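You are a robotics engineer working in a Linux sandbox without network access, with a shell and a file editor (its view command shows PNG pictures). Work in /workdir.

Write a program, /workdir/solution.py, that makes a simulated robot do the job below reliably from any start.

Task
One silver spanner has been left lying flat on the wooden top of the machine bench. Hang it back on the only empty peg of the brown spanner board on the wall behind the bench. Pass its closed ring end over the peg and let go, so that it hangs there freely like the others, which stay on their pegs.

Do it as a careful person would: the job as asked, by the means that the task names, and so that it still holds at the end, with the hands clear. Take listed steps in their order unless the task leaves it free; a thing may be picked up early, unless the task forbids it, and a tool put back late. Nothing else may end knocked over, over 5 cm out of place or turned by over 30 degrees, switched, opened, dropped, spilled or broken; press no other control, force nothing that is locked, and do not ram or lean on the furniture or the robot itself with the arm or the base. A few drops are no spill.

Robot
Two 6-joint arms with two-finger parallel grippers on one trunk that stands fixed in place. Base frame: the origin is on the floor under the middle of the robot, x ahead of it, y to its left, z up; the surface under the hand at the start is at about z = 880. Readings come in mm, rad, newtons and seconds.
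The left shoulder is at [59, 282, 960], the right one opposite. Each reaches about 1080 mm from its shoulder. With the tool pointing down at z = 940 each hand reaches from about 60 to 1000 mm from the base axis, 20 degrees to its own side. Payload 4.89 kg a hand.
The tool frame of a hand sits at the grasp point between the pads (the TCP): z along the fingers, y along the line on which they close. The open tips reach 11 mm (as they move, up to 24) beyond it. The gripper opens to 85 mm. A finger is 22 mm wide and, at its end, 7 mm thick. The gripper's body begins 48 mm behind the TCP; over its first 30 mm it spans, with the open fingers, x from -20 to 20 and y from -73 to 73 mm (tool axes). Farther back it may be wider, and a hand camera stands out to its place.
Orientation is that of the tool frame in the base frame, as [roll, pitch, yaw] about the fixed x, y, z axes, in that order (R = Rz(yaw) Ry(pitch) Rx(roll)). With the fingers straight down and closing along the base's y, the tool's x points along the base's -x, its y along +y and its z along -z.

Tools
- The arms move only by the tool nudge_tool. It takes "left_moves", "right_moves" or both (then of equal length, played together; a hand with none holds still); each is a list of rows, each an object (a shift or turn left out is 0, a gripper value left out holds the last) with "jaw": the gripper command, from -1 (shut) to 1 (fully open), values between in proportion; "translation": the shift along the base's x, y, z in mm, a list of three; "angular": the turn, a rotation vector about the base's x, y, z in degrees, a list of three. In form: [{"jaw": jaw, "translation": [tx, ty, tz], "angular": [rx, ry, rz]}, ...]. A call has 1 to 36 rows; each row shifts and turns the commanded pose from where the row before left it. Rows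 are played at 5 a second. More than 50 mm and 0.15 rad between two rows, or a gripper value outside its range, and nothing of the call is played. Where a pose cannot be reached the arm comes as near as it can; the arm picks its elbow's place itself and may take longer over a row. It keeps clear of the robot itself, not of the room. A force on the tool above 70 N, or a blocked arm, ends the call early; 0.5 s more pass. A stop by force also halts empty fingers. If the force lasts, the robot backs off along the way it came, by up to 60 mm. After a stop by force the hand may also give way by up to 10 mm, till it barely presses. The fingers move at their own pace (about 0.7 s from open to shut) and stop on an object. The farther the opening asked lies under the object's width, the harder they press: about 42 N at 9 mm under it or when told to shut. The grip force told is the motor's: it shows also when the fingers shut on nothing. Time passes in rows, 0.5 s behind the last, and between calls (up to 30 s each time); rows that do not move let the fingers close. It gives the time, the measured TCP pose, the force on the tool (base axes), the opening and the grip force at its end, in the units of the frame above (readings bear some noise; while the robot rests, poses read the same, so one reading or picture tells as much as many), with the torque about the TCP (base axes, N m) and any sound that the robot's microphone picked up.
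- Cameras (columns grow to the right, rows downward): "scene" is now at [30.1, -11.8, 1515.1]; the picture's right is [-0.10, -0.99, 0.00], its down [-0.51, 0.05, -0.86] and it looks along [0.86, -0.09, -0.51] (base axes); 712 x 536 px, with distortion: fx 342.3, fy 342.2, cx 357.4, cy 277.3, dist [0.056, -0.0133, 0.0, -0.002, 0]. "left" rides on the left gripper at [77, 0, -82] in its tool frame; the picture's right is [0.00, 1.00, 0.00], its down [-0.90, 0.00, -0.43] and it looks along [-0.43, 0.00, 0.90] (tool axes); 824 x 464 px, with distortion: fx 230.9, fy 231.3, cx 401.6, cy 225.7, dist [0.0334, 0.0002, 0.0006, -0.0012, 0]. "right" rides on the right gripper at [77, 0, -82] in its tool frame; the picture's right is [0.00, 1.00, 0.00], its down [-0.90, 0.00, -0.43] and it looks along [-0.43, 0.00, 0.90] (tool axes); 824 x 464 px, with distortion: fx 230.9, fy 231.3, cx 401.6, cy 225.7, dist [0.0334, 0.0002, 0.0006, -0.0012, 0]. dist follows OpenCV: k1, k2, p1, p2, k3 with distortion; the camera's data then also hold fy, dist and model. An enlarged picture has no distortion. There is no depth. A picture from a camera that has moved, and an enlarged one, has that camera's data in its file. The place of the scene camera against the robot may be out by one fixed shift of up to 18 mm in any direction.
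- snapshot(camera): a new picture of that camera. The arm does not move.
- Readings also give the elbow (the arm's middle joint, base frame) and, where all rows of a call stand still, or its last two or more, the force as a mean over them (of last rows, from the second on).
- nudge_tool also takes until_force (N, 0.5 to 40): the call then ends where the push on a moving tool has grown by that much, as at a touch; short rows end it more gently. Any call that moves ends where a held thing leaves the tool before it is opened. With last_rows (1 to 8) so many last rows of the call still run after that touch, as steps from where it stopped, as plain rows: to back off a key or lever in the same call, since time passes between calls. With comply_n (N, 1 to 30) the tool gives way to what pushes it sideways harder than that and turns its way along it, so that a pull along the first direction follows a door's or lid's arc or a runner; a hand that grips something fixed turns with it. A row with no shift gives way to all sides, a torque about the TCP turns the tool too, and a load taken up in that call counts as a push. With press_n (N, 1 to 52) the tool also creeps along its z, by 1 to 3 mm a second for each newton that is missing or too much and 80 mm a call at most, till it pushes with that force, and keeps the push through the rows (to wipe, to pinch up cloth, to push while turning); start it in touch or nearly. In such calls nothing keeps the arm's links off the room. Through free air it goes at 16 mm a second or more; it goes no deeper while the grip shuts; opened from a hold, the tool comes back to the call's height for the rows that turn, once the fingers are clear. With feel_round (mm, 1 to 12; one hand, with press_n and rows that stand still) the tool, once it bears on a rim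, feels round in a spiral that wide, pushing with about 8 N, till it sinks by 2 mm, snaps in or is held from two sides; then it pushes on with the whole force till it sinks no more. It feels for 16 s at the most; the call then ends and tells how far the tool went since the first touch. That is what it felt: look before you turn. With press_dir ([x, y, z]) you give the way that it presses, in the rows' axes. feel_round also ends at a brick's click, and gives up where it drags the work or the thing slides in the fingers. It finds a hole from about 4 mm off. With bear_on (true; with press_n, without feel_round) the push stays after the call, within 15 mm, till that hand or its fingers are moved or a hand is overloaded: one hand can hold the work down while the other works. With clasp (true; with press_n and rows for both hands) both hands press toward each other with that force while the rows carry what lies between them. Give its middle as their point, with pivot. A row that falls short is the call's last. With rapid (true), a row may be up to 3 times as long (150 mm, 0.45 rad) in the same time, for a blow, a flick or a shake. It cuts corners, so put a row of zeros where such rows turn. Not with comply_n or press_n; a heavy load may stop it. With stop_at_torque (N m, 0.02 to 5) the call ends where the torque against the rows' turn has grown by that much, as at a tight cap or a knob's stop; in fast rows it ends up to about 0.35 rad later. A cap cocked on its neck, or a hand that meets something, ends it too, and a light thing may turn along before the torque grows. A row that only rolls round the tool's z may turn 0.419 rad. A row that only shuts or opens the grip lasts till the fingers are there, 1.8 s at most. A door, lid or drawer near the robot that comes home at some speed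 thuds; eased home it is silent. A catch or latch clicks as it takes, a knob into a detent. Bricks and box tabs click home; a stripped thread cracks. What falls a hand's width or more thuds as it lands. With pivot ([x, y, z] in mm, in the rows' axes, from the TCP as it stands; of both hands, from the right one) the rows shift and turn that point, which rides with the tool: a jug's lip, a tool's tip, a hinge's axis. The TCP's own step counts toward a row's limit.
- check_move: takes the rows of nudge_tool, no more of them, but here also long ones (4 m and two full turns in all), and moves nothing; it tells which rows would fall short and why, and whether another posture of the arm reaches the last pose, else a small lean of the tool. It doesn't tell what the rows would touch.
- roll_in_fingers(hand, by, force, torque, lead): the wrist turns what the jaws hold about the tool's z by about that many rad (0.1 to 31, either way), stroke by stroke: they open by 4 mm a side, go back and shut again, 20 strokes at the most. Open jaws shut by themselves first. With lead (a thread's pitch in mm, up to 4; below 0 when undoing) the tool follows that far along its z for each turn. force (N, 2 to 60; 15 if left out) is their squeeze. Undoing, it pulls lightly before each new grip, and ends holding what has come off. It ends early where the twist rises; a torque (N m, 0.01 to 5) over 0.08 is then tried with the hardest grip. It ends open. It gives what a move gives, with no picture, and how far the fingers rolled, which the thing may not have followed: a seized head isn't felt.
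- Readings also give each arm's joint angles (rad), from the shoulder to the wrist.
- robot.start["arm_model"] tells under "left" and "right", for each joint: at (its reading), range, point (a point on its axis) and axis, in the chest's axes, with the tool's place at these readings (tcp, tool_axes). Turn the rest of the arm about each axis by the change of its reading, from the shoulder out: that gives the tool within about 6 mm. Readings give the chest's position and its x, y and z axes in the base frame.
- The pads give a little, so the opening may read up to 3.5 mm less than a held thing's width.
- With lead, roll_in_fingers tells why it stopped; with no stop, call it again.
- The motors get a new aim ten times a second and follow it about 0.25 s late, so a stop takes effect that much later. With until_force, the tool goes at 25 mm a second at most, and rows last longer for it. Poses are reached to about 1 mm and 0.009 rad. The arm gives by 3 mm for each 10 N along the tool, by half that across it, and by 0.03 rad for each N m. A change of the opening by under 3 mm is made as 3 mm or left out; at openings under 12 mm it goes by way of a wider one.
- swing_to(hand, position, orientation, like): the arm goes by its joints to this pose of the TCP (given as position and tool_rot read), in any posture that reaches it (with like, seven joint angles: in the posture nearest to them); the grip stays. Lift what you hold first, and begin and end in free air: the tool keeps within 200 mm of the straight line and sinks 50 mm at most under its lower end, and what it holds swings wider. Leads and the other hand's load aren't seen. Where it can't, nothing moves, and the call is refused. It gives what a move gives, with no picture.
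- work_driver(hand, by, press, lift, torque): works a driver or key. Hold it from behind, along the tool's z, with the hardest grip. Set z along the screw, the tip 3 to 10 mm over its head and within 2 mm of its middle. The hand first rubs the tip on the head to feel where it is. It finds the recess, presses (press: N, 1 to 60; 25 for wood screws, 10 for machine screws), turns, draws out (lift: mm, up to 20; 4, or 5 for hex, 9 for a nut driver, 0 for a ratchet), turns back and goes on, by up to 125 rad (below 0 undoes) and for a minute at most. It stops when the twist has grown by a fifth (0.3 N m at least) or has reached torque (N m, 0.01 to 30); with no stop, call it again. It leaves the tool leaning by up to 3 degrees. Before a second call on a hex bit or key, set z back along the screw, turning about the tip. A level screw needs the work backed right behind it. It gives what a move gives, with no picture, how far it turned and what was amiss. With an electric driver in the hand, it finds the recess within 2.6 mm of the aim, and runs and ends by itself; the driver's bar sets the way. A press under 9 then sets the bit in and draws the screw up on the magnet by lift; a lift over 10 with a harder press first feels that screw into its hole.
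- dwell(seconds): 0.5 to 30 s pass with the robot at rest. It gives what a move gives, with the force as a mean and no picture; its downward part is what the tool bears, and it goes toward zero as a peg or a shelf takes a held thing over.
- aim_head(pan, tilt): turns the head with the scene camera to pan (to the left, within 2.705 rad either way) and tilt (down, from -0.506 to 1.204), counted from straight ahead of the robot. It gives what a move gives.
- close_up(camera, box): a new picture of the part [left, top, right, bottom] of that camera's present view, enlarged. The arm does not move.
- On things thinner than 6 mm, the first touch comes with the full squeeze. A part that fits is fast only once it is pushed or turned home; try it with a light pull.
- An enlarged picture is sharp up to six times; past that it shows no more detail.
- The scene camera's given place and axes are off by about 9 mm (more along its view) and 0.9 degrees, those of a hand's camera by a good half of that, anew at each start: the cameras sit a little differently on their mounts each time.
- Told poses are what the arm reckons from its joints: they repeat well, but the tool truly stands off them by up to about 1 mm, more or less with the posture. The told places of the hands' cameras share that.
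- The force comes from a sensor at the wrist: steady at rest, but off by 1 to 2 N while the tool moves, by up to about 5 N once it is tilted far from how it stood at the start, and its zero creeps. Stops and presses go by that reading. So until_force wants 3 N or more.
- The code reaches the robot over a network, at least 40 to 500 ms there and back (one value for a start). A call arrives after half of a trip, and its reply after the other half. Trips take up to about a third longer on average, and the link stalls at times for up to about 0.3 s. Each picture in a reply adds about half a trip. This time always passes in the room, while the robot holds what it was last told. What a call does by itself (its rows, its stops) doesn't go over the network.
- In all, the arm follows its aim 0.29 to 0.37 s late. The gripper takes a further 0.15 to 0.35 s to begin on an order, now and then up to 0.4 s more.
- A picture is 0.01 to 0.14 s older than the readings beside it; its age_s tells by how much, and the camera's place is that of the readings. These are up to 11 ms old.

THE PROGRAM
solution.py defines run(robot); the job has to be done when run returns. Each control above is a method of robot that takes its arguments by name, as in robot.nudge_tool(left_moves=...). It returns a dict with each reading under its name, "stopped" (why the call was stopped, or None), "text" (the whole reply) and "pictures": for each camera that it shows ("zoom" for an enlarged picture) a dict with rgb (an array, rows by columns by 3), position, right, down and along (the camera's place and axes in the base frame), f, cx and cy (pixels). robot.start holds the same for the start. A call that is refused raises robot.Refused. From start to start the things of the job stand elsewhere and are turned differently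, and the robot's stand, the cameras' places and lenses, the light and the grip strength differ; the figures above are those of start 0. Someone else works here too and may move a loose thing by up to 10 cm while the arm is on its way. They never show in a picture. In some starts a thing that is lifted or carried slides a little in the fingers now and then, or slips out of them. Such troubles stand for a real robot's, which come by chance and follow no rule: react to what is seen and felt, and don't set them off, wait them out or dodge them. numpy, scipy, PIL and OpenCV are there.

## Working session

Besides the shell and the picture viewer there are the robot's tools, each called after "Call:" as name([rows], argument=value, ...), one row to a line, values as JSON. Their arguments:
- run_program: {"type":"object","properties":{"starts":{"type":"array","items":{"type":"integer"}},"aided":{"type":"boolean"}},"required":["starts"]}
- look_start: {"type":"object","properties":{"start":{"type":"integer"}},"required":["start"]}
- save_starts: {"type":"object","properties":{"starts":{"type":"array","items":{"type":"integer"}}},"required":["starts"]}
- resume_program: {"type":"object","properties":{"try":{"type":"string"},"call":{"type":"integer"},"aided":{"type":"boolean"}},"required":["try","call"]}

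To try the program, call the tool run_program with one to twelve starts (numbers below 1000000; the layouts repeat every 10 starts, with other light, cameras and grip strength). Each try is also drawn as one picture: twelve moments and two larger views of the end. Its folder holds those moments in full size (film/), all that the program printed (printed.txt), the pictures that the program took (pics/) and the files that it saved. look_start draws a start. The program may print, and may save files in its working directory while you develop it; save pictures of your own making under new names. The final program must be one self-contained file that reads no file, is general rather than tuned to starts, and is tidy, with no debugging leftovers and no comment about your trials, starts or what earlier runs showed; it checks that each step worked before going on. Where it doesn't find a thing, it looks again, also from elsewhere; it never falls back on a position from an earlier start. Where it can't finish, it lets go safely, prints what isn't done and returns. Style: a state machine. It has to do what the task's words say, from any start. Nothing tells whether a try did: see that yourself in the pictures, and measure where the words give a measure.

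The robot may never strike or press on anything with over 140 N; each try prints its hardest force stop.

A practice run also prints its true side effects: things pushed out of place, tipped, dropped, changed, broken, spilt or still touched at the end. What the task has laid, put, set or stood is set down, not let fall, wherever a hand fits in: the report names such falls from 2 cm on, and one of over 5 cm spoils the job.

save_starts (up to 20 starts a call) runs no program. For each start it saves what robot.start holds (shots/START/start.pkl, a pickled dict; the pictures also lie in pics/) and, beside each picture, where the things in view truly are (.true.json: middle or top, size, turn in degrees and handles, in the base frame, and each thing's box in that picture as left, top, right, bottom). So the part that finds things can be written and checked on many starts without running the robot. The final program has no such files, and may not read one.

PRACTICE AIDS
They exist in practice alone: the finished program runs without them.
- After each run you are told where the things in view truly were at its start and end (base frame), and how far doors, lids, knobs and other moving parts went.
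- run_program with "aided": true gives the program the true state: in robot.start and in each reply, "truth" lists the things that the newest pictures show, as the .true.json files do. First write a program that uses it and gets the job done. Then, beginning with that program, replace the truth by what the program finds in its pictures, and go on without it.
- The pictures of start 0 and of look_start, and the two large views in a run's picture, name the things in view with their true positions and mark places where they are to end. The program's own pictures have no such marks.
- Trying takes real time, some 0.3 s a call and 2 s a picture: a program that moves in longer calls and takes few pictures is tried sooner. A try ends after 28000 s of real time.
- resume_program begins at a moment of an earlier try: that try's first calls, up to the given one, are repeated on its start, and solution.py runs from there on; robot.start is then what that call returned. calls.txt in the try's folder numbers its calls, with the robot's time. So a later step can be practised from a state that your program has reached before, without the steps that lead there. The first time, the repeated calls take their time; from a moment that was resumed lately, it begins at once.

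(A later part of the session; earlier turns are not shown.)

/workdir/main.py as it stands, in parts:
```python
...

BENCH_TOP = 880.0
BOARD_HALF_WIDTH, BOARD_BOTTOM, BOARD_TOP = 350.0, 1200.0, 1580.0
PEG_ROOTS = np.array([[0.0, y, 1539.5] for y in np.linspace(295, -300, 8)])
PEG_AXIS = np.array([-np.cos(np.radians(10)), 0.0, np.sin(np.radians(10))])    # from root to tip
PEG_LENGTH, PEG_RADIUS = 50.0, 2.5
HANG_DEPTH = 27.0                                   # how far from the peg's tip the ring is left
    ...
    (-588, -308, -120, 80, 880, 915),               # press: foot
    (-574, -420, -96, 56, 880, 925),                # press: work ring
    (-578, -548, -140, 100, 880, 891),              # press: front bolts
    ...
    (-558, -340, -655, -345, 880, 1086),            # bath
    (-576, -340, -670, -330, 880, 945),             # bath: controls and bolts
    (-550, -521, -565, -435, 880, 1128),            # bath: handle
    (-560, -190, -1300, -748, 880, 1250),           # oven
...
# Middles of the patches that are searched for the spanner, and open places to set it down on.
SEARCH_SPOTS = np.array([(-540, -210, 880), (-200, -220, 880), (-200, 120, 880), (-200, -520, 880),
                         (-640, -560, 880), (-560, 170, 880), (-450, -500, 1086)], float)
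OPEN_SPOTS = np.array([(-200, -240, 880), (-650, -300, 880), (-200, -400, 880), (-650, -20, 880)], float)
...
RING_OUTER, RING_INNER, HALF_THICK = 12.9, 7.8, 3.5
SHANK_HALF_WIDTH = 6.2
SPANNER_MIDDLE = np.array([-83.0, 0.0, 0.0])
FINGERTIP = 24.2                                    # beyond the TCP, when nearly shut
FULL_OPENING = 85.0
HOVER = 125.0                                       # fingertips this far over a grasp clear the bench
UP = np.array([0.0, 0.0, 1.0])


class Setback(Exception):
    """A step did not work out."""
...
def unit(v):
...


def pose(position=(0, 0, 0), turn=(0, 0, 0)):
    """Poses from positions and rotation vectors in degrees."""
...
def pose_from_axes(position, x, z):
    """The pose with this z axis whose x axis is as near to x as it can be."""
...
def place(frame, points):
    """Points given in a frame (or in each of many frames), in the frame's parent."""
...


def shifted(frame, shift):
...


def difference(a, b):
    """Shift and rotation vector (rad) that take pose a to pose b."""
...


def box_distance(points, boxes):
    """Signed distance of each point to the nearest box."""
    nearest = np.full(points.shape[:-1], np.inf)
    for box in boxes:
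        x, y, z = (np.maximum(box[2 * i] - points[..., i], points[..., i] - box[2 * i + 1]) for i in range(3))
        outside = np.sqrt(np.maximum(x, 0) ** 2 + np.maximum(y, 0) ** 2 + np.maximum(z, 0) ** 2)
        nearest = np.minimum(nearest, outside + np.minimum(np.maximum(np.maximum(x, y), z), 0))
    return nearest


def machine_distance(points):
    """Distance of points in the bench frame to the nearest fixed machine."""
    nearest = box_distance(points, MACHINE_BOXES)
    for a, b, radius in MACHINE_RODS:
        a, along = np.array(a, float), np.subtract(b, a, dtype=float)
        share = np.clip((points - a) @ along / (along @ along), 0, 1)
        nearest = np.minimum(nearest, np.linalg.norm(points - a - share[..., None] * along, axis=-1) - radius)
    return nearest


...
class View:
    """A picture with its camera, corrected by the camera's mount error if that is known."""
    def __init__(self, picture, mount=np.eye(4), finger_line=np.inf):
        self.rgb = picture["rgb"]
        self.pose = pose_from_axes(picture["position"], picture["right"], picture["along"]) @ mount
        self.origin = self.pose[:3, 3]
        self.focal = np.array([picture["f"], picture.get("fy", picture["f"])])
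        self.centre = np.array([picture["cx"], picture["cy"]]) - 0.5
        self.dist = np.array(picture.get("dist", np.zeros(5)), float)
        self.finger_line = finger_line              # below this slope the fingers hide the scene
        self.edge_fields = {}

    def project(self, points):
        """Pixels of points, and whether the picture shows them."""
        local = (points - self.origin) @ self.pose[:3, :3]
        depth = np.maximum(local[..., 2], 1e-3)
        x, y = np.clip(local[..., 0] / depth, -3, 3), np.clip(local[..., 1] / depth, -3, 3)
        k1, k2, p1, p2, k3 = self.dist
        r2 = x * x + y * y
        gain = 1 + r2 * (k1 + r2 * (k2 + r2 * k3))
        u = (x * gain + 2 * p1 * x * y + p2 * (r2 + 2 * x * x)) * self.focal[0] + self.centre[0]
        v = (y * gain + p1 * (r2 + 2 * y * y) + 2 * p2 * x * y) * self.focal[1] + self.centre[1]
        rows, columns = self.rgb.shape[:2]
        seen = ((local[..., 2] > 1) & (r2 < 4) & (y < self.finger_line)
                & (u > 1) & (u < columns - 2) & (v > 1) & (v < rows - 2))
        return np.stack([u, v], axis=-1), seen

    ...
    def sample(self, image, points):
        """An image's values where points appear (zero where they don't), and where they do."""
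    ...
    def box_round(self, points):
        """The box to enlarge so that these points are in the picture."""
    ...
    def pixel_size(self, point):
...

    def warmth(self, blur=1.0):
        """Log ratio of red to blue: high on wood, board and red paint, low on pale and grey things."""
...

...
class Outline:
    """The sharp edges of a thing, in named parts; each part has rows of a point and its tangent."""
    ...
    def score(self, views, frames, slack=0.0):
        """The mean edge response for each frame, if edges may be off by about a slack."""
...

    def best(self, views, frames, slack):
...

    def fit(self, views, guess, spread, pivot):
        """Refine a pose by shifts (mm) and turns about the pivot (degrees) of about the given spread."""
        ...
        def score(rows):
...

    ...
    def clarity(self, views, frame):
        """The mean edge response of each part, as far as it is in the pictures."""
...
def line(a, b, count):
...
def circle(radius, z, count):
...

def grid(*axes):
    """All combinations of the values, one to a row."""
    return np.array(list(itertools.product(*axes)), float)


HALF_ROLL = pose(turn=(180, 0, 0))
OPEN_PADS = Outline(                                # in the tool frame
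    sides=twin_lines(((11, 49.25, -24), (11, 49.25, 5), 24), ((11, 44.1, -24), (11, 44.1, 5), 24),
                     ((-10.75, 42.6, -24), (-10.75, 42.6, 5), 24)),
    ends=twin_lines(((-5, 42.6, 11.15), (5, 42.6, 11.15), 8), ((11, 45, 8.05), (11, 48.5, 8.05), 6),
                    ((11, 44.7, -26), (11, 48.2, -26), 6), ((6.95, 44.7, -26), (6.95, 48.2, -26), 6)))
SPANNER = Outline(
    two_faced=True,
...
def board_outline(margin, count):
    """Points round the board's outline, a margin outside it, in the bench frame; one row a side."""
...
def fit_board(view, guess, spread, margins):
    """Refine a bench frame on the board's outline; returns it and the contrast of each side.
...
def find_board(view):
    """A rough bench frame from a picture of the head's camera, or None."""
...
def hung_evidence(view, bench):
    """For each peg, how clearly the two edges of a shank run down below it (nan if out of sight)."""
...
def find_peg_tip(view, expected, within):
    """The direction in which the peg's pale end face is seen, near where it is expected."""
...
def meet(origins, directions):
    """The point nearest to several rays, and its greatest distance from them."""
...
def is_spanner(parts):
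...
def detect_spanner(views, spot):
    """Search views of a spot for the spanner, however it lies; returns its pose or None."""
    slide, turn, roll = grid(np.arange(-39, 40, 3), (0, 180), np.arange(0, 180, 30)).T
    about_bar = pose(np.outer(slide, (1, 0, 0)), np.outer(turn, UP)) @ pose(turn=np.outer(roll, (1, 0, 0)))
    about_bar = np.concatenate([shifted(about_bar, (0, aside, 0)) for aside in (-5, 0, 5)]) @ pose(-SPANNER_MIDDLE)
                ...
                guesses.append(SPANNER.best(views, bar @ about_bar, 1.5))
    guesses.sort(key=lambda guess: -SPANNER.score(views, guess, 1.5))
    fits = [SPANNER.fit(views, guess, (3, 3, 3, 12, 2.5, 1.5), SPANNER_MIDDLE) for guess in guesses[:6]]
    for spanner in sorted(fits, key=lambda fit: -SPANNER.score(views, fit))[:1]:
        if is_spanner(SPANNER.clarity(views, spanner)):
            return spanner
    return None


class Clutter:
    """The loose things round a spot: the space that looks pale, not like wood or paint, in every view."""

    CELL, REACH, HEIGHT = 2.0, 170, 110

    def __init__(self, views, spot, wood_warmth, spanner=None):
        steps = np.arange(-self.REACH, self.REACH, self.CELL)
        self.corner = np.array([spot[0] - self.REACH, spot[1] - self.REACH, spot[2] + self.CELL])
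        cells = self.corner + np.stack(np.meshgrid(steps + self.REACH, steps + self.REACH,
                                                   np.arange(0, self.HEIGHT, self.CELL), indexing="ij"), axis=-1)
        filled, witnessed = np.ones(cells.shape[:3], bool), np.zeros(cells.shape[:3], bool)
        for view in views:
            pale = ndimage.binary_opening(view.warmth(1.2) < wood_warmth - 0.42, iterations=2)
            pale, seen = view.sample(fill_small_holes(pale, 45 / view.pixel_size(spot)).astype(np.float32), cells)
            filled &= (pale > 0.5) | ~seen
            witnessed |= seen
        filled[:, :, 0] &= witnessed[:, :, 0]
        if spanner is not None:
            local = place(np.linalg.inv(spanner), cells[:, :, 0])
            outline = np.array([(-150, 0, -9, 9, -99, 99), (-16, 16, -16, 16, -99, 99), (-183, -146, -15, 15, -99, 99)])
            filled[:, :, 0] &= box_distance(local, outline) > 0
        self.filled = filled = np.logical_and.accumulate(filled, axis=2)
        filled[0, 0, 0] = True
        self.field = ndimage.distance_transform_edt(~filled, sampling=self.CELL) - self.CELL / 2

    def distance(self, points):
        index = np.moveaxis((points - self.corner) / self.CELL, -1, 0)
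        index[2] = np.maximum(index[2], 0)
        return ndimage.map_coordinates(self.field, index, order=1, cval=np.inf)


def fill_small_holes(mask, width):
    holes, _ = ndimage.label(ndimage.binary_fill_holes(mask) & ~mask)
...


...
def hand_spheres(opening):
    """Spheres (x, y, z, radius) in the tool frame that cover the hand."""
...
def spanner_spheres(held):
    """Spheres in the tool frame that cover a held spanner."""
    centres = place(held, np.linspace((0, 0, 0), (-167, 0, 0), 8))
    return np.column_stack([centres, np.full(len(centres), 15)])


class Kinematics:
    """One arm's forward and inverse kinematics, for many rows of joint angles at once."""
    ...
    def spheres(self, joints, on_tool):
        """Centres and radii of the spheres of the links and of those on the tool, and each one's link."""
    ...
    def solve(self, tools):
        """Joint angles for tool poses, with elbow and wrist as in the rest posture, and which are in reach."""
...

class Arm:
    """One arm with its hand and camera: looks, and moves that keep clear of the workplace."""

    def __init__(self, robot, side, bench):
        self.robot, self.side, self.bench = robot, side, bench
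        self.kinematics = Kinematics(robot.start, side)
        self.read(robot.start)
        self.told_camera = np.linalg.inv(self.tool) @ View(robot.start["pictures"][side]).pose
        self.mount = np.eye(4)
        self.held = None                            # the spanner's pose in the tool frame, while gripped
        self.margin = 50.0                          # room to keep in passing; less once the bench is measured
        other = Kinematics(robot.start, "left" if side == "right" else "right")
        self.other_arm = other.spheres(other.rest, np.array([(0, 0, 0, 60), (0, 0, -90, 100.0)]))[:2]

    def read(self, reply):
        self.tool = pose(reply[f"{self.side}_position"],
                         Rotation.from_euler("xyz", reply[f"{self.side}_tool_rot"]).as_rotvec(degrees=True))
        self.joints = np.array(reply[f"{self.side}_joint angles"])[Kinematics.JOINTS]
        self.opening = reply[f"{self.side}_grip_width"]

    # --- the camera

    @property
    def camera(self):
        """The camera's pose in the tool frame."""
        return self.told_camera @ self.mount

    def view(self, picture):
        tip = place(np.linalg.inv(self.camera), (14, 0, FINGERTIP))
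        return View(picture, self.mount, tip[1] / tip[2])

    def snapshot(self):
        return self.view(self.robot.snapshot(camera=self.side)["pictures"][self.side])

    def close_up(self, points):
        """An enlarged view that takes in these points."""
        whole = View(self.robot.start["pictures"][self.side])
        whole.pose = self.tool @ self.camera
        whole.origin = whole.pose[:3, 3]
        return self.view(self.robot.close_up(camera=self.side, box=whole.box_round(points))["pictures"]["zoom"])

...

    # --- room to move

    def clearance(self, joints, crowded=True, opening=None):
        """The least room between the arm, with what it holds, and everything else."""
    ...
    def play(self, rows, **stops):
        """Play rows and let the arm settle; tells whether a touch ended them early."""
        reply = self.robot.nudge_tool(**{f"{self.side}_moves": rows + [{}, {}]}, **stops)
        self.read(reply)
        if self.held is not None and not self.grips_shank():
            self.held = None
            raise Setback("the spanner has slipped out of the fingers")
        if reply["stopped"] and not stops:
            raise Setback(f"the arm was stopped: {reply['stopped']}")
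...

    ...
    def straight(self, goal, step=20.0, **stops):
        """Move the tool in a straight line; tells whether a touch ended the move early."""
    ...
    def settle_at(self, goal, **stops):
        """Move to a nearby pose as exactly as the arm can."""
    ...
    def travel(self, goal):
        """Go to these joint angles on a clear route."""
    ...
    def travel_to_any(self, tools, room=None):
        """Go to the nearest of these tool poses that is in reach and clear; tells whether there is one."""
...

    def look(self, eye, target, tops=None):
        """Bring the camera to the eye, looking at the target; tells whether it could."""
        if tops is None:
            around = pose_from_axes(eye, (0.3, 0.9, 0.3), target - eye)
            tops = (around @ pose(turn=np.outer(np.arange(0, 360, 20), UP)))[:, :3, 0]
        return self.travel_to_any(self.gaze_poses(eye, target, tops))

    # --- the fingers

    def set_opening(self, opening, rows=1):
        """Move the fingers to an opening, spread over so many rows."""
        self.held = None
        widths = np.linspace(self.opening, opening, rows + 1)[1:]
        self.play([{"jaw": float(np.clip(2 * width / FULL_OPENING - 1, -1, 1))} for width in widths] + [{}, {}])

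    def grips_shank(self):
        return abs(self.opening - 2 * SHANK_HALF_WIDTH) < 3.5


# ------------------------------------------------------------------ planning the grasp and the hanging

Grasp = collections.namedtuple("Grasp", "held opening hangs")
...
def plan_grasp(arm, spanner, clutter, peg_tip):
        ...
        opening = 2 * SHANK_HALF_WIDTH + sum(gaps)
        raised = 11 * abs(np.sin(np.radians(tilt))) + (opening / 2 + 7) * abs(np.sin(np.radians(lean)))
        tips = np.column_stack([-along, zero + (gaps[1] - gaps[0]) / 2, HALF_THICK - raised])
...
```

```bash
cd /workdir && cp main.py tmp/main_v2a.py && python3 - <<'E'
s=open('main.py').read()
def rep(a,b,n=1):
    global s
    assert s.count(a)>=1,a
    s=s.replace(a,b) if n==0 else s.replace(a,b,n)
rep("    (-574, -420, -96, 56, 880, 925),                # press: work ring","    (-575, -421, -97, 57, 880, 930),                # press: work ring")
rep("""    (-576, -340, -670, -330, 880, 945),             # bath: controls and bolts
""","""    (-576, -340, -655, -345, 880, 945),             # bath: controls
    (-538, -508, -670, -330, 880, 891),             # bath: front bolts
    (-388, -358, -670, -330, 880, 891),             # bath: rear bolts
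""")
rep("BENCH_TOP = 880.0\n","BENCH_TOP, BENCH_FRONT = 880.0, -715.0\n")
rep("""SEARCH_SPOTS = np.array([(-540, -210, 880), (-200, -220, 880), (-200, 120, 880), (-200, -520, 880),
                         (-640, -560, 880), (-560, 170, 880), (-450, -500, 1086)], float)""",
"""SEARCH_SPOTS = np.array([(-560, -200, 880), (-370, -230, 880), (-170, -220, 880), (-170, 100, 880),
                         (-170, -520, 880), (-640, -560, 880), (-560, 170, 880), (-450, -500, 1086)], float)""")
rep("""SPANNER = Outline(""","""FIXTURES = Outline(                                 # in the bench frame
    work_ring=np.vstack([circle(77, 930, 60), circle(64.3, 930, 60)]) + (-498, -20, 0, 0, 0, 0),
    press_bolts=np.vstack([bolt_tab(-563, -140, -126), bolt_tab(-333, -140, -126)]),
    bath_bolts=np.vstack([bolt_tab(-523, -330, -344), bolt_tab(-373, -330, -344)]))
SPANNER = Outline(""")
rep('''def grid(*axes):''','''def bolt_tab(x, outer, inner):
    """The three free edges of a tab by which a machine is bolted to the bench."""
    z = BENCH_TOP + 2.5
    return np.vstack([line((x - 13, outer, z), (x + 13, outer, z), 12),
                      *(line((x + side, outer, z), (x + side, inner, z), 7) for side in (-15.3, 15.3))])


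def grid(*axes):''')
rep('''    guesses.sort(key=lambda guess: -SPANNER.score(views, guess, 1.5))
    fits = [SPANNER.fit(views, guess, (3, 3, 3, 12, 2.5, 1.5), SPANNER_MIDDLE) for guess in guesses[:6]]
    for spanner in sorted(fits, key=lambda fit: -SPANNER.score(views, fit))[:1]:
        if is_spanner(SPANNER.clarity(views, spanner)):
            return spanner
    return None
''','''    guesses.sort(key=lambda guess: -SPANNER.score(views, guess, 1.5))
    fits = [SPANNER.fit(views, guess, (3, 3, 3, 12, 2.5, 1.5), SPANNER_MIDDLE) for guess in guesses[:6]]
    fits = [fit for fit in fits if is_spanner(SPANNER.clarity(views, fit))
            and place(fit, SPANNER_AXIS)[:, 2].min() > BENCH_TOP - 10]
    return max(fits, key=lambda fit: SPANNER.clarity(views, fit)["ring"], default=None)


def face_up(spanner):
    """The same spanner with its frame's z axis downward, and exactly level if it lies flat on the bench."""
    spanner = spanner if spanner[2, 2] < 0 else spanner @ HALF_ROLL
    middle = place(spanner, SPANNER_MIDDLE)
    if abs(place(spanner, SPANNER_AXIS)[:, 2] - BENCH_TOP - HALF_THICK).max() < 3.5 and abs(spanner[2, 1]) < 0.2:
        return pose_from_axes((*middle[:2], BENCH_TOP + HALF_THICK), spanner[:3, 0], -UP) @ pose(-SPANNER_MIDDLE)
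    return spanner
''')
rep("""SPANNER_MIDDLE = np.array([-83.0, 0.0, 0.0])
""","""SPANNER_MIDDLE = np.array([-83.0, 0.0, 0.0])
SPANNER_AXIS = np.linspace((0, 0, 0), (-167, 0, 0), 8)      # from the ring to the jaw
""")
a=s.index("class Clutter:"); b=s.index("def fill_small_holes")
s=s[:a]+'''class Clutter:
    """The loose things round the spanner: the space that looks pale, not like wood or paint, in every view."""

    CELL, REACH, HEIGHT = 2.0, 170, 110

    def __init__(self, views, spanner, wood_warmth):
        spot = np.append(place(spanner, SPANNER_MIDDLE)[:2], BENCH_TOP)
        self.corner = spot + (-self.REACH, -self.REACH, self.CELL)
        across, up = np.arange(0, 2 * self.REACH, self.CELL), np.arange(0, self.HEIGHT, self.CELL)
        cells = self.corner + np.stack(np.meshgrid(across, across, up, indexing="ij"), axis=-1)
        filled, witnessed = np.ones(cells.shape[:3], bool), np.zeros(cells.shape[:3], bool)
        for view in views:
            pale = ndimage.binary_opening(view.warmth(1.2) < wood_warmth - 0.42, iterations=2)
            pale, seen = view.sample(fill_small_holes(pale, 45 / view.pixel_size(spot)).astype(np.float32), cells)
            filled &= (pale > 0.5) | ~seen
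            witnessed |= seen
        from_above = place(np.linalg.inv(pose_from_axes(spanner[:3, 3], spanner[:3, 0], UP)), cells[:, :, 0])
        shadow = np.array([(-150, 0, -9, 9), (-16, 16, -16, 16), (-183, -146, -15, 15)])
        filled[:, :, 0] &= witnessed[:, :, 0] & (box_distance(from_above[..., :2], shadow) > 0)
        filled = np.logical_and.accumulate(filled, axis=2)      # things stand on the bench
        filled[0, 0, 0] = True
        self.field = ndimage.distance_transform_edt(~filled, sampling=self.CELL) - self.CELL / 2

    def distance(self, points):
        index = np.moveaxis((points - self.corner) / self.CELL, -1, 0)
        index[2] = np.maximum(index[2], 0)
        return ndimage.map_coordinates(self.field, index, order=1, cval=np.inf)


'''+s[b:]
a=s.index("def box_distance"); b=s.index("def machine_distance")
s=s[:a]+'''def box_distance(points, boxes):
    """Signed distance of each point to the nearest box."""
    nearest, axes = np.full(points.shape[:-1], np.inf), np.moveaxis(points, -1, 0)
    for box in boxes:
        beyond = np.array([np.maximum(low - axis, axis - high) for axis, (low, high) in zip(axes, box.reshape(-1, 2))])
        outside = np.sqrt((np.maximum(beyond, 0) ** 2).sum(axis=0))
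        nearest = np.minimum(nearest, outside + np.minimum(beyond.max(axis=0), 0))
    return nearest


'''+s[b:]
rep("""    centres = place(held, np.linspace((0, 0, 0), (-167, 0, 0), 8))
    return np.column_stack([centres, np.full(len(centres), 15)])""","""    return np.column_stack([place(held, SPANNER_AXIS), np.full(len(SPANNER_AXIS), 15)])""")

a=s.index("class Arm:"); b=s.index("    # --- room to move")
s=s[:a]+'''class Arm:
    """One arm with its hand and camera: looks, and moves that keep clear of the workplace."""

    def __init__(self, robot, side, bench):
        self.robot, self.side, self.bench = robot, side, bench
        self.kinematics = Kinematics(robot.start, side)
        self.read(robot.start)
        self.told_camera = np.linalg.inv(self.tool) @ View(robot.start["pictures"][side]).pose
        self.mount = np.eye(4)
        self.held = None                            # the spanner's pose in the tool frame, while gripped
        self.margin = 50.0                          # room to keep in passing; less once the bench is measured
        now, other = robot.dwell(seconds=0.5), "left" if side == "right" else "right"
        self.read(now)
        self.other_arm = Kinematics(robot.start, other).spheres(
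            np.array(now[f"{other}_joint angles"])[Kinematics.JOINTS], np.array([(0, 0, 0, 60), (0, 0, -90, 100)]))[:2]

    def read(self, reply):
        self.tool = pose(reply[f"{self.side}_position"],
                         Rotation.from_euler("xyz", reply[f"{self.side}_tool_rot"]).as_rotvec(degrees=True))
        self.joints = np.array(reply[f"{self.side}_joint angles"])[Kinematics.JOINTS]
        self.opening = reply[f"{self.side}_grip_width"]

    # --- the camera

    @property
    def camera(self):
        """The camera's pose in the tool frame."""
        return self.told_camera @ self.mount

    @property
    def finger_line(self):
        """The slope, in the camera's axes, below which the fingers hide the scene."""
        _, down, along = place(np.linalg.inv(self.camera), (14, 0, FINGERTIP))
        return down / along

    def close_up(self, points):
        """An enlarged view that takes in these points."""
        whole = View(self.robot.start["pictures"][self.side])
        whole.pose = self.tool @ self.camera
        picture = self.robot.close_up(camera=self.side, box=whole.box_round(points))["pictures"]["zoom"]
        return View(picture, self.mount, self.finger_line)

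    def calibrate(self):
        """Learn how the camera sits on its mount from where it sees the open fingers; tells whether it could."""
        self.set_opening(FULL_OPENING)
        view = self.close_up(place(self.tool, grid((-25, 25), (-64, 64), (-26, 15))))
        view.finger_line = np.inf
        steps = np.arange(-18, 18.1, 1.5)
        tool = OPEN_PADS.best([view], view.pose @ np.linalg.inv(self.camera) @ pose(grid(steps, steps, steps)), 0.7)
        tool = OPEN_PADS.fit([view], tool, (1, 1, 1, 0.4, 0.4, 0.4), (5, 0, -8))
        if OPEN_PADS.score([view], tool) < 0.5:
            return False
        self.mount = np.linalg.inv(tool @ self.told_camera) @ view.pose
        return True

'''+s[b:]
rep('''        self.origin = self.pose[:3, 3]
        self.focal''','''        self.focal''')
rep('''    def project(self, points):
        """Pixels of points''','''    @property
    def origin(self):
        return self.pose[:3, 3]

    def project(self, points):
        """Pixels of points''')
rep('''        """Play rows and let the arm settle; tells whether a touch ended them early."""
        reply = self.robot.nudge_tool(**{f"{self.side}_moves": rows + [{}, {}]}, **stops)
        self.read(reply)
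        if self.held is not None and not self.grips_shank():
            self.held = None
            raise Setback("the spanner has slipped out of the fingers")
''','''        """Play rows and let the arm settle; tells whether a touch ended them early."""
        opening = self.opening
        reply = self.robot.nudge_tool(**{f"{self.side}_moves": rows + [{}, {}]}, **stops)
        self.read(reply)
        if self.held is not None and (self.opening < NOTHING_HELD or abs(self.opening - opening) > 2.5):
            raise Setback("the spanner has slipped in the fingers")
''')
rep("FULL_OPENING = 85.0\n","FULL_OPENING, NOTHING_HELD = 85.0, 2.5\n")
a=s.index("    def look(self, eye"); b=s.index("    # --- the fingers")
s=s[:a]+'''    def look(self, eye, target, tops=None):
        """Bring the camera to the eye, with the target above the fingers; tells whether it could.

        The tops are the directions that may be up in the picture; any will do if none are given.
        """
        if tops is None:
            around = pose_from_axes(eye, (0.3, 0.9, 0.3), target - eye)
            tops = (around @ pose(turn=np.outer(np.arange(0, 360, 20), UP)))[:, :3, 0]
        gazes = np.array([pose_from_axes(eye, top, target - eye) for top in tops])
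        return self.travel_to_any(gazes @ pose(turn=(0, 9, 0)) @ pose(-self.camera[:3, 3]))

    def withdraw(self, direction):
        """Move straight in a direction until the hand is out of the crowded places."""
        goals = shifted(self.tool, np.outer(np.arange(0, 160, 10), direction))
        joints, in_reach = self.kinematics.solve(goals)
        room = np.where(np.logical_and.accumulate(in_reach), self.clearance(joints), -np.inf)
        steps = np.argmax(np.minimum(room, 20))
        if steps and self.straight(goals[steps], 6.0, until_force=15):
            raise Setback("the hand met something on its way out")

'''+s[b:]
open('main.py','w').write(s)
E
grep -n "planning the grasp and the hanging" main.py
```

```text
851:# ------------------------------------------------------------------ planning the grasp and the hanging
```

```bash
cd /workdir && sed -i 's/gazes @ pose(turn=(0, 9, 0))/gazes @ pose(turn=(0, 8, 0))/' main.py && python3 - <<'E'
s=open('main.py').read()
a=s.index("    def grips_shank(self):")
s=s[:a].rstrip()+'''


# ------------------------------------------------------------------ planning

Grasp = collections.namedtuple("Grasp", "held opening hangs")
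Drag = collections.namedtuple("Drag", "tool shift")


def plan_hanging(arm, peg_tip, held):
    """The tool pose that has the ring of a spanner held this way well on the peg, or None."""
    tilts = grid((0, -6, 6, -10, 10, -14, 14), (0, -5, 5), (0, -4, 4, -8, 8, -12, 12, -16, 16))
    upright = pose_from_axes(np.zeros(3), UP, (1, 0, 0))
    ring = place(np.linalg.inv(arm.bench), peg_tip) - HANG_DEPTH * PEG_AXIS
    tools = arm.bench @ pose(ring, tilts * UP) @ pose(turn=tilts * (1, 1, 0)) @ upright @ np.linalg.inv(held)
    joints, in_reach = arm.kinematics.solve(shifted(tools, 3 * UP))
    usable = in_reach & (arm.clearance(joints, crowded=False, opening=2 * SHANK_HALF_WIDTH) > 8)
    cost = abs(tilts) @ (1, 2, 1) + 80 * np.maximum(0.38 - joints[:, 2], 0)
    return tools[np.argmin(np.where(usable, cost, np.inf))] if usable.any() else None


def ring_in_sight(arm, held):
    """Whether the hand's camera sees the ring of a spanner held this way, and some of its shank."""
    _, down, along = place(np.linalg.inv(arm.camera) @ held, [(6, 0, 0), (-22, 0, 0)]).T
    return held[0, 0] > 0 and down[0] / along[0] > -0.92 and down[1] / along[1] < arm.finger_line


def room_for_hand(arm, tools, opening, clutter):
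    """For each tool pose, the least room between the hand and the things on the bench."""
    spheres = hand_spheres(opening)
    centres = place(tools, spheres[:, :3])
    machines = machine_distance(place(np.linalg.inv(arm.bench), centres))
    room = (np.minimum(machines, clutter.distance(centres)) - spheres[:, 3]).min(axis=1)
    return np.where((centres[..., 2] - spheres[:, 3]).min(axis=1) > BENCH_TOP - 1.5, room, -np.inf)


def can_come_down(arm, tool, opening):
    """Whether the arm can lower its hand straight down to this pose."""
    joints, in_reach = arm.kinematics.solve(shifted(tool, np.outer(np.linspace(5, HOVER, 8), UP)))
    return (in_reach.all() and abs(np.diff(joints, axis=0)).max() < 0.5
            and arm.clearance(joints, crowded=False, opening=opening).min() > 0.7)


def failed_before(tools, failures):
    """For each tool pose, how many earlier failures were at about that pose."""
    gaps = [difference(failure, tools) for failure in failures]
    return sum((np.linalg.norm(shift, axis=1) < 18) & (np.linalg.norm(turn, axis=1) < 0.25) for shift, turn in gaps)


def plan_grasp(arm, spanner, clutter, peg_tip, failures):
    """The grasp across the shank, with room for the fingers, that best suits the hanging; or None."""
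    along, flip, tilt, lean = grid(np.arange(28, 136, 4), (0, 180), (0, -10, 10, -20, 20, -35, 35), (0, -5, 5)).T
    zero = np.zeros_like(along)
    turns = pose(turn=np.outer(flip, UP)) @ pose(turn=np.column_stack([lean, tilt, zero]))
    rough = spanner @ pose(np.column_stack([-along, zero, zero])) @ turns @ pose(-FINGERTIP * UP)
    in_reach = arm.kinematics.solve(rough)[1]
    dislike = 0.025 * abs(along - 88) + 0.12 * abs(tilt) + 0.3 * abs(lean) + 5 * failed_before(rough, failures)
    support = 5 * UP * (place(spanner, SPANNER_AXIS)[:, 2].min() > BENCH_TOP + 20)     # it lies on a machine
    options = []
    for gaps in itertools.product((2.2, 3.2, 4.5, 6), repeat=2):
        opening = 2 * SHANK_HALF_WIDTH + sum(gaps)
        raised = 11 * abs(np.sin(np.radians(tilt))) * 0.5 + (opening / 2 + 7) * abs(np.sin(np.radians(lean)))
        tips = np.column_stack([-along, zero + (gaps[1] - gaps[0]) / 2, HALF_THICK - raised])
        tools = pose(tips) @ turns @ pose(-FINGERTIP * UP)
        room = np.minimum(room_for_hand(arm, shifted(spanner @ tools, support), opening, clutter), min(gaps))
        worth = 4 * np.log(np.maximum(room, 0.1)) + 0.05 * sum(gaps) - dislike
        options += [(worth[i], i, tools[i], opening) for i in np.flatnonzero(in_reach & (room > 0.8))]

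    best, best_worth, judged = None, -np.inf, set()
    for worth, i, tool, opening in sorted(options, key=lambda option: -option[0]):
        if worth <= best_worth:
            break
        if i in judged:
            continue
        judged.add(i)
        if can_come_down(arm, spanner @ tool, opening):
            held = np.linalg.inv(tool)
            hangs = ring_in_sight(arm, held) and plan_hanging(arm, peg_tip, held) is not None
            if worth - 4 * (not hangs) > best_worth:
                best, best_worth = Grasp(held, opening, hangs), worth - 4 * (not hangs)
    return best


def plan_drag(arm, spanner, clutter, failures):
    """Where the shut fingertips can bear on the shank and draw it into the open, flat; or None."""
    axis = place(spanner, SPANNER_AXIS)
    shifts = pose(turn=np.outer(np.arange(0, 360, 30), UP))[:, :3, 0] * DRAG_LENGTH
    ends = np.maximum(axis, (-np.inf, -np.inf, BENCH_TOP + 8)) + shifts[:, None]
    on_bench = place(np.linalg.inv(arm.bench), ends)
    open_room = np.minimum.reduce([machine_distance(on_bench), clutter.distance(ends), on_bench[..., 0] - BENCH_FRONT])
    sideways = np.linalg.norm(np.cross(shifts, spanner[:3, 0]), axis=1)
    gain = np.minimum(open_room, 80).mean(axis=1) + np.minimum(open_room.min(axis=1), 20) + 0.4 * sideways

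    along, spin, lean, tilt = grid(np.arange(30, 140, 18), np.arange(0, 360, 30), (0, -20, 20, -40, 40), (0, -25, 25)).T
    turns = pose_from_axes(np.zeros(3), spanner[:3, 0], -UP) @ pose(turn=np.outer(spin, UP))
    turns = turns @ pose(turn=np.column_stack([lean, tilt, 0 * spin]))
    lowest = np.column_stack([-10.5 * np.sign(tilt), 7 * np.sign(lean), 0 * spin + FINGERTIP])
    top = np.hypot(SHANK_HALF_WIDTH * spanner[2, 1], 2.5 * spanner[2, 2])
    tools = pose(place(spanner, np.outer(-along, (1, 0, 0))) + top * UP) @ turns @ pose(-lowest)
    dislike = (0.15 * abs(along - 83) + 0.4 * abs(lean) + 0.5 * abs(tilt) + 25 * failed_before(tools, failures)
               + 0.1 * tools[:, 2, 3])
    in_reach, options = arm.kinematics.solve(tools)[1], []
    for shift, worth in zip(shifts, gain):
        room = np.min([room_for_hand(arm, shifted(tools, share * shift), 0, clutter) for share in (0, 0.5, 1)], axis=0)
        options += [(worth - dislike[i] + 3 * min(room[i], 5), Drag(tools[i], shift))
                    for i in np.flatnonzero(in_reach & (room > 1.5))]
    for _, drag in sorted(options, key=lambda option: -option[0])[:150]:
        if can_come_down(arm, drag.tool, 0) and can_come_down(arm, shifted(drag.tool, drag.shift), 0):
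            return drag
    return None


# ------------------------------------------------------------------ the job

class Job:
    """The state machine: each state does one step, checks it, and returns the state that follows."""

    MOST_VISITS = 14

    def __init__(self, robot):
        self.robot = robot
        self.arm = None
        self.sides = []                             # the arms that have not been tried yet
        self.bench = None
        self.wood_warmth = None
        self.peg = None                             # index of the empty peg
        self.peg_tip = None
        self.last_seen = None                       # where the spanner was last known to be
        self.spots = []                             # the places that this round of the search has yet to look at
        self.search_rounds = 0
        self.spanner = None                         # pose of the lying spanner
        self.plan = None                            # the grasp or drag that is under way
        self.failures = []                          # tool poses at which a grasp or drag did not work out
        self.hanging = None                         # tool pose with the ring on the peg
        self.way_out = UP                           # the direction in which the hand gets clear
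        self.resume = self.survey                   # where to go on after a setback with an empty hand
        self.hung = False

    def run(self):
        state, visits = self.survey, collections.Counter()
        while state is not None:
            visits[state] += 1
            if visits[state] > self.MOST_VISITS:
                state = self.finish
            try:
                state = state()
            except (Setback, self.robot.Refused) as trouble:
                print(f"{state.__name__}: {trouble}")
                state = None if state == self.finish else self.recover
        print("Done: the spanner hangs on its peg." if self.hung else "Not done: the spanner is not on its peg.")

    def on_bench(self, *point):
        return place(self.bench, point)

    @property
    def peg_axis(self):
        return self.bench[:3, :3] @ PEG_AXIS

    # --- getting to know the place

    def head_views(self):
        """Views of the head's camera all round; then again, with the hands drawn out of its sight."""
        yield View(self.robot.start["pictures"]["scene"])
        for hands_aside in (False, True):
            if hands_aside:
                self.robot.nudge_tool(left_moves=[{"translation": [-12, 7, 0]}] * 10,
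                                      right_moves=[{"translation": [-12, -7, 0]}] * 10)
            for pan in (0.0, -0.6, 0.6, -1.1, 1.1):
                self.robot.aim_head(pan=pan, tilt=0.2)
                yield View(self.robot.snapshot(camera="scene")["pictures"]["scene"])

    def survey(self):
        """Find the board with the head's camera."""
        for view in self.head_views():
            rough = find_board(view)
            if rough is not None:
                box = view.box_round(place(rough, board_outline(90, 5)))
                enlarged = View(self.robot.close_up(camera="scene", box=box)["pictures"]["zoom"])
                self.bench = fit_board(enlarged, rough, (12, 12, 12, 0.7, 0.7, 2), (8, 3, 1.2))[0]
                self.sides = ["right", "left"] if self.on_bench(*SEARCH_SPOTS[1])[1] < 0 else ["left", "right"]
                return self.choose_arm
        print("survey: the spanner board is nowhere to be seen")
        return self.finish

    def choose_arm(self):
        """Take the next arm that has not been tried."""
        if not self.sides:
            print("choose_arm: neither arm reaches the peg")
            return self.finish
        if self.arm is not None:
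            self.arm.travel(self.arm.kinematics.rest)
        self.arm = Arm(self.robot, self.sides.pop(0), self.bench)
        return self.calibrate

    def calibrate(self):
        """Learn how the hand's camera sits; against another background if the fingers do not show well."""
        self.resume = self.calibrate
        if self.arm.calibrate():
            return self.read_board
        for spot in place(self.bench, SEARCH_SPOTS[:3]):
            if self.arm.look(spot + 420 * UP, spot) and self.arm.calibrate():
                return self.read_board
        raise Setback("the hand's camera does not show the fingers")

    def board_views(self):
        """Views of the whole board by the hand's camera, from one place after another."""
        middle = self.on_bench(0, 0, 1400)
        for x, y, z in ((-480, -290, 1400), (-430, -330, 1440), (-560, -250, 1470), (-480, 200, 1450)):
            if self.arm.look(self.on_bench(x, y, z), middle, [UP, -UP]):
                yield self.arm.close_up(place(self.bench, board_outline(55, 5).reshape(-1, 3)))

    def read_board(self):
        """Measure where the board is, and see which of its pegs is empty."""
        self.resume = self.read_board
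        for view in self.board_views():
            bench, contrast = fit_board(view, self.bench, (20, 20, 5, 0.2, 0.2, 2), (20, 8, 3, 1.2))
            evidence = hung_evidence(view, bench)
            if np.sort(contrast)[1] > 0.5 and (evidence < HUNG).sum() == 1:
                break
        else:
            raise Setback("no single empty peg is to be seen")
        self.bench = self.arm.bench = bench
        self.arm.margin = 25.0
        self.peg = int(np.nanargmin(evidence))
        self.peg_tip = place(bench, PEG_ROOTS[self.peg] + PEG_LENGTH * PEG_AXIS)
        warmth, seen = view.sample(view.warmth(), place(bench, board_outline(-15, 30)))
        self.wood_warmth = np.median(warmth[seen])
        if plan_hanging(self.arm, self.peg_tip, pose((95, 0, FINGERTIP - HALF_THICK))) is None:
            return self.choose_arm
        return self.start_search

    # --- finding the spanner

    def views_round(self, middle, reach, bearings, stances):
        """Enlarged views of what lies within reach of a point; from each bearing, in the first stance that can be had."""
        region, views = middle + grid((-reach, reach), (-reach, reach), (0,)), []
        for outward in (self.bench @ pose(turn=np.outer(bearings, UP)))[:, :3, 0]:
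            if any(self.arm.look(middle + aside * outward + height * UP, middle) for aside, height in stances):
                views.append(self.arm.close_up(region))
        return views

    def start_search(self):
        """List the places to look at, beginning where the spanner was last."""
        self.resume = self.start_search
        self.spots = list(place(self.bench, SEARCH_SPOTS))
        if self.last_seen is not None:
            x, y, _ = place(np.linalg.inv(self.bench), self.last_seen)
            self.spots.append(self.on_bench(min(x, -120), y, BENCH_TOP))
            self.spots.sort(key=lambda spot: np.linalg.norm((spot - self.last_seen)[:2]))
        self.arm.set_opening(FULL_OPENING)
        return self.search

    def search(self):
        """Look at one place after another till the spanner shows; each round from other sides."""
        self.resume = self.search
        while self.spots:
            spot = self.spots.pop(0)
            bearings = np.array([60, 180, 300]) + 40 * self.search_rounds
            views = self.views_round(spot, 190, bearings, ((110, 370), (60, 400), (110, 480), (20, 440), (-200, 400)))
            self.spanner = detect_spanner(views, spot) if len(views) > 1 else None
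            if self.spanner is not None:
                return self.inspect
        self.search_rounds += 1
        print("search: the spanner is not to be seen")
        return self.start_search if self.search_rounds < 3 else self.finish

    def inspect(self):
        """View the spanner and what stands round it from several sides, and choose how to take it."""
        middle = place(self.spanner, SPANNER_MIDDLE)
        views = self.views_round(middle, 115, (180, 270, 0, 90), ((140, 240), (140, 290), (80, 280), (120, 360), (50, 400)))
        views += self.views_round(middle, 115, (0,), ((0, 240), (0, 290), (0, 340)))
        if len(views) < 2:
            raise Setback("the camera cannot get round the spanner")
        rolls = self.spanner @ pose(turn=np.outer(np.arange(0, 180, 10), (1, 0, 0)))
        spanner = SPANNER.fit(views, SPANNER.best(views, rolls, 1.5), (3, 3, 3, 6, 2, 1.5), SPANNER_MIDDLE)
        if not is_spanner(SPANNER.clarity(views, spanner)):
            raise Setback("a closer look shows no spanner there")
        self.spanner, self.last_seen, self.resume = face_up(spanner), middle, self.start_search

        nearby = FIXTURES.fit(views, self.bench, (4, 4, 0, 0, 0, 0), np.zeros(3))
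        self.arm.bench = nearby if max(FIXTURES.clarity(views, nearby).values()) > 0.25 else self.bench
        clutter = Clutter(views, self.spanner, self.wood_warmth)
        if abs(self.spanner[2, 1]) < np.sin(np.radians(20)):
            self.plan = plan_grasp(self.arm, self.spanner, clutter, self.peg_tip, self.failures)
            if self.plan is not None:
                return self.reach_down
        self.plan = plan_drag(self.arm, self.spanner, clutter, self.failures)
        if self.plan is None:
            raise Setback("there is no room for the fingers at the spanner")
        return self.drag

    # --- picking it up

    def come_down(self, held, opening):
        """Lower the hand to just above its place at the spanner, looking again on the way; returns that place."""
        arm, tool = self.arm, self.spanner @ np.linalg.inv(held)
        self.way_out = UP
        arm.set_opening(opening)
        if not arm.travel_to_any(shifted(tool, HOVER * UP)[None], room=3):
            self.failures.append(tool)
            raise Setback("the hand cannot get over the spanner")
        for height in (HOVER, 45.0):
            self.lower(tool, height, 5.0)
            view = arm.close_up(place(self.spanner, grid((25, -180), (-25, 25), (0,))))
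            spanner = SPANNER.fit([view], self.spanner, (1.5, 1.5, 0.5, 0, 0, 1), SPANNER_MIDDLE)
            parts = SPANNER.clarity([view], spanner)
            moved = np.linalg.norm(place(spanner, SPANNER_AXIS) - place(self.spanner, SPANNER_AXIS), axis=1).max()
            if min(parts["shank"], max(parts["ring"], parts["jaw"])) < 0.15 or moved > 5:
                raise Setback("the spanner is no longer where it was seen")
            self.spanner, tool = spanner, spanner @ np.linalg.inv(held)
        arm.settle_at(shifted(tool, 40 * UP), until_force=6)
        self.lower(tool, 8.0, 3.0)
        return tool

    def lower(self, tool, height, step):
        if self.arm.straight(shifted(tool, height * UP), step, until_force=5):
            self.failures.append(tool)
            raise Setback("the hand met something on its way down")

    def reach_down(self):
        """Lower the fingers on either side of the shank till they touch what it lies on."""
        tool = self.come_down(self.plan.held, self.plan.opening)
        self.arm.straight(shifted(tool, -3 * UP), 1.0, until_force=4)
        if self.arm.tool[2, 3] > tool[2, 3] + 2.5:
            self.failures.append(tool)
            raise Setback("the fingers came down on something")
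        return self.take

    def take(self):
        """Shut the fingers on the shank and lift the spanner clear."""
        arm = self.arm
        arm.play([{"translation": [0, 0, 0.6]}])
        arm.set_opening(0)
        if abs(arm.opening - 2 * SHANK_HALF_WIDTH) > 3.5:
            arm.set_opening(self.plan.opening)
            self.failures.append(arm.tool)
            raise Setback("the fingers did not close on the shank")
        arm.held = np.linalg.inv(arm.tool) @ self.spanner
        arm.held[1, 3] = 0
        if arm.straight(shifted(arm.tool, HOVER * UP), 5.0, until_force=12):
            raise Setback("the spanner caught on something")
        return self.carry if self.plan.hangs else self.lay_down

    def drag(self):
        """Draw a spanner that is on edge or hemmed in a little way, so that it comes to lie flat and free."""
        arm = self.arm
        tool = self.come_down(np.linalg.inv(self.plan.tool) @ self.spanner, 0)
        self.failures.append(tool)
        if not arm.straight(shifted(tool, -6 * UP), 1.0, until_force=3):
            raise Setback("the fingers did not meet the spanner")
        arm.play([{"translation": (self.plan.shift / 16).tolist()}] * 16, press_n=5, press_dir=[0, 0, -1])
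        arm.withdraw(UP)
        return self.start_search

    def lay_down(self):
        """Set the spanner down in an open place, to take it up again in a better grip."""
        arm = self.arm
        self.way_out = UP
        for spot in sorted(place(self.bench, OPEN_SPOTS), key=lambda spot: np.linalg.norm(spot - arm.tool[:3, 3])):
            lying = pose(spot + HALF_THICK * UP, np.outer((0, 180, -25, 25, 155, 205), UP))
            lying = lying @ pose_from_axes(np.zeros(3), -self.bench[:3, 0], -UP) @ pose(-SPANNER_MIDDLE)
            tools = [tool for tool in lying @ np.linalg.inv(arm.held) if can_come_down(arm, tool, 30)]
            if tools and arm.travel_to_any(shifted(tools[0], HOVER * UP)[None], room=3):
                touched = (arm.straight(shifted(tools[0], 25 * UP), 5.0, until_force=5)
                           or arm.straight(shifted(tools[0], -5 * UP), 1.5, until_force=4))
                if touched and arm.tool[2, 3] < tools[0][2, 3] + 15:
                    self.last_seen, self.resume = spot, self.start_search
                    arm.set_opening(30, rows=3)
                    arm.withdraw(UP)
                    return self.start_search
                arm.withdraw(UP)
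        raise Setback("there is no free place to set the spanner down")

    # --- hanging it up

    def measure_held(self, view):
        """See how the spanner sits in the fingers; returns how far its ring has moved in them (inf if unseen)."""
        arm = self.arm
        tool = view.pose @ np.linalg.inv(arm.camera)
        slide, sink, tilt = grid(np.arange(-50, 51, 2), (-6, -3, 0, 3), np.arange(-30, 31, 3)).T
        tips = pose(FINGERTIP * UP)
        slips = tips @ pose(np.outer(sink, UP), np.outer(tilt, (0, 1, 0))) @ np.linalg.inv(tips)
        slipped = SPANNER.best([view], tool @ slips @ arm.held @ pose(np.outer(slide, (1, 0, 0))), 0.8)
        fits = [SPANNER.fit([view], guess, (1.5, 1, 1.5, 1, 1.5, 0.7), np.zeros(3)) for guess in (tool @ arm.held, slipped)]
        spanner = fits[int(SPANNER.score([view], fits[1]) > 1.15 * SPANNER.score([view], fits[0]))]
        if not is_spanner(SPANNER.clarity([view], spanner)):
            return np.inf
        before, arm.held = arm.held, np.linalg.inv(tool) @ spanner
        return np.linalg.norm(arm.held[:3, 3] - before[:3, 3])

    def ring_view(self, margin, *others):
        """An enlarged view of the held ring with a margin, and of other points."""
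        ring = place(self.arm.tool @ self.arm.held, grid((margin, -margin - 25), (-margin, margin), (0,)))
        return self.arm.close_up(np.vstack([ring, *others]))

    def before_peg(self, distance):
        """The tool pose with the ring on the peg's line, this far short of its tip."""
        ring = place(self.hanging, self.arm.held[:3, 3])
        return shifted(self.hanging, self.peg_tip + distance * self.peg_axis - ring)

    def carry(self):
        """Bring the spanner upright before the empty peg, if its grip allows that."""
        arm = self.arm
        self.resume, arm.bench = self.start_search, self.bench
        if np.isinf(self.measure_held(self.ring_view(45))) or not ring_in_sight(arm, arm.held):
            return self.lay_down
        self.hanging = plan_hanging(arm, self.peg_tip, arm.held)
        if self.hanging is None or not arm.travel_to_any(self.before_peg(60)[None], room=12):
            return self.lay_down
        self.way_out = self.peg_axis
        return self.aim

    def aim(self):
        """Fix the peg's tip by looking past the ring on either side."""
        arm, across, origins, directions = self.arm, self.bench[:3, 1], [], []
        for side in (-1, 1):
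            tool = self.before_peg(55)
            eye, ring = place(tool, arm.camera[:3, 3]), place(tool, arm.held[:3, 3])
            beyond = eye + unit(ring - eye) * np.linalg.norm(self.peg_tip - eye)
            arm.straight(shifted(tool, across * ((self.peg_tip - beyond) @ across + 34 * side)))
            view = self.ring_view(20, self.peg_tip + grid(*[(-14, 14)] * 3))
            origins.append(view.origin)
            directions.append(find_peg_tip(view, self.peg_tip, 10))
        tip, miss = meet(origins, directions)
        if miss > 1.5 or np.linalg.norm(tip - self.peg_tip) > 18:
            raise Setback("the two views of the peg do not agree")
        self.peg_tip = tip
        if self.measure_held(view) > 3:
            raise Setback("the spanner has moved in the fingers")
        arm.straight(self.before_peg(30))
        return self.thread

    def thread(self):
        """Pass the ring over the peg and lower it until the peg bears it."""
        arm = self.arm
        arm.settle_at(self.before_peg(13), until_force=5)
        if self.measure_held(self.ring_view(20)) > 3:
            raise Setback("the spanner has moved in the fingers")
        arm.settle_at(self.before_peg(13), until_force=5)
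        self.resume = self.verify
        if arm.straight(self.before_peg(-HANG_DEPTH), 2.0, until_force=4):
            raise Setback("the ring met the peg")
        if not arm.straight(shifted(arm.tool, -11 * UP), 0.6, until_force=3):
            raise Setback("the peg does not bear the ring")
        return self.release

    def release(self):
        """Let go slowly, so that the spanner comes to hang without swinging, and draw back."""
        self.last_seen = self.peg_tip
        self.arm.set_opening(58, rows=11)
        self.arm.withdraw(self.peg_axis)
        return self.verify

    def verify(self):
        """See that a spanner now hangs on the peg that was empty."""
        for view in itertools.islice(self.board_views(), 2):
            if hung_evidence(view, self.bench)[self.peg] > 2 * HUNG:
                self.hung = True
                return self.finish
        print("verify: the peg is still empty")
        return self.start_search

    # --- setbacks, and the end

    def recover(self):
        """Draw the hand out of tight places, and go on by what it holds."""
        arm = self.arm
        if arm is None:
            return self.resume
        arm.read(self.robot.dwell(seconds=1))
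        if arm.held is not None and arm.opening < NOTHING_HELD:
            self.last_seen, arm.held = place(arm.tool @ arm.held, SPANNER_MIDDLE), None
        arm.withdraw(self.way_out)
        return self.resume if arm.held is None else self.carry

    def finish(self):
        """Set down what the hand may still hold, and bring the arm back to rest."""
        if self.arm is not None:
            self.recover()
            if self.arm.held is not None:
                self.lay_down()
            self.arm.travel(self.arm.kinematics.rest)
        return None


def run(robot):
    Job(robot).run()
'''
s=s.replace("""UP = np.array([0.0, 0.0, 1.0])
""","""DRAG_LENGTH = 45.0
HUNG = 0.15                                         # the least evidence of a shank below a peg
UP = np.array([0.0, 0.0, 1.0])
""")
s=s.replace("raised = 11 * abs(np.sin(np.radians(tilt))) * 0.5 +","raised = 11 * abs(np.sin(np.radians(tilt))) +")
open('main.py','w').write(s)
E
cat > tmp/dev.py <<'E'


# ======================= development only
import time as _time, functools as _ft
np.set_printoptions(suppress=True, linewidth=200, precision=2)
def _log(cls, name, show):
    f = getattr(cls, name) if cls else globals()[name]
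    @_ft.wraps(f)
    def g(*a, **k):
        t = _time.process_time()
        r = f(*a, **k)
        m = show(r, *a)
        if m is not None: print("   ", name, m, "(%.1fs)" % (_time.process_time() - t))
        return r
    setattr(cls, name, g) if cls else globals().__setitem__(name, g)
def _deg(p): return np.degrees(difference(np.eye(4), p)[1]).round(1)
def _sp(s): return None if s is None else f"{place(s, SPANNER_MIDDLE).round(1)} x{s[:3,0].round(2)} roll {np.degrees(np.arcsin(s[2,1])):.0f}"
def _state(name):
    f = getattr(Job, name)
    @_ft.wraps(f)
    def g(self):
        print(name.upper(), end=" ")
        return f(self)
    setattr(Job, name, g)
for _n in "start_search inspect reach_down take drag lay_down carry aim thread release verify recover finish".split(): _state(_n)
_log(Arm, "calibrate", lambda r, a: f"{r} {a.mount[:3,3].round(1)} {_deg(a.mount)}")
_log(Job, "read_board", lambda r, j: f"{j.bench[:2,3].round(1)} {_deg(j.bench)[2]} peg {j.peg}")
_log(None, "detect_spanner", lambda r, v, s: f"{len(v)} {s.round()} -> {_sp(r)} " + ("" if r is None else str(np.array(list(SPANNER.clarity(v, r).values())))))
_log(None, "face_up", lambda r, s: _sp(s))
_log(None, "plan_grasp", lambda r, a, *x: f"bench {a.bench[:2,3].round(1)} " + ("None" if r is None else f"{r.held[:3,3].round(1)} {_deg(r.held)} {r.opening:.1f} {r.hangs}"))
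_log(None, "plan_drag", lambda r, *x: "None" if r is None else f"{r.tool[:3,3].round()} z{r.tool[:3,2].round(2)} x{r.tool[:3,0].round(2)} {r.shift.round()}")
_log(Job, "come_down", lambda r, j, *x: _sp(j.spanner))
_log(Job, "measure_held", lambda r, j, v: f"{r:.1f} {j.arm.held[:3,3].round(1)} {_deg(j.arm.held)} {np.array(list(SPANNER.clarity([v], v.pose @ np.linalg.inv(j.arm.camera) @ j.arm.held).values()))[:2]}")
_log(None, "meet", lambda r, *x: f"{r[0].round(1)} {r[1]:.2f}")
_log(Job, "recover", lambda r, j: None if j.hung else f"tool {j.arm.tool[:3,3].round()} w {j.arm.opening} last {None if j.last_seen is None else j.last_seen.round()}")
E
python3 -c "import main" && cat main.py tmp/dev.py > solution.py && python3 -c "import solution" && wc -l main.py
```

```text
1333 main.py
```

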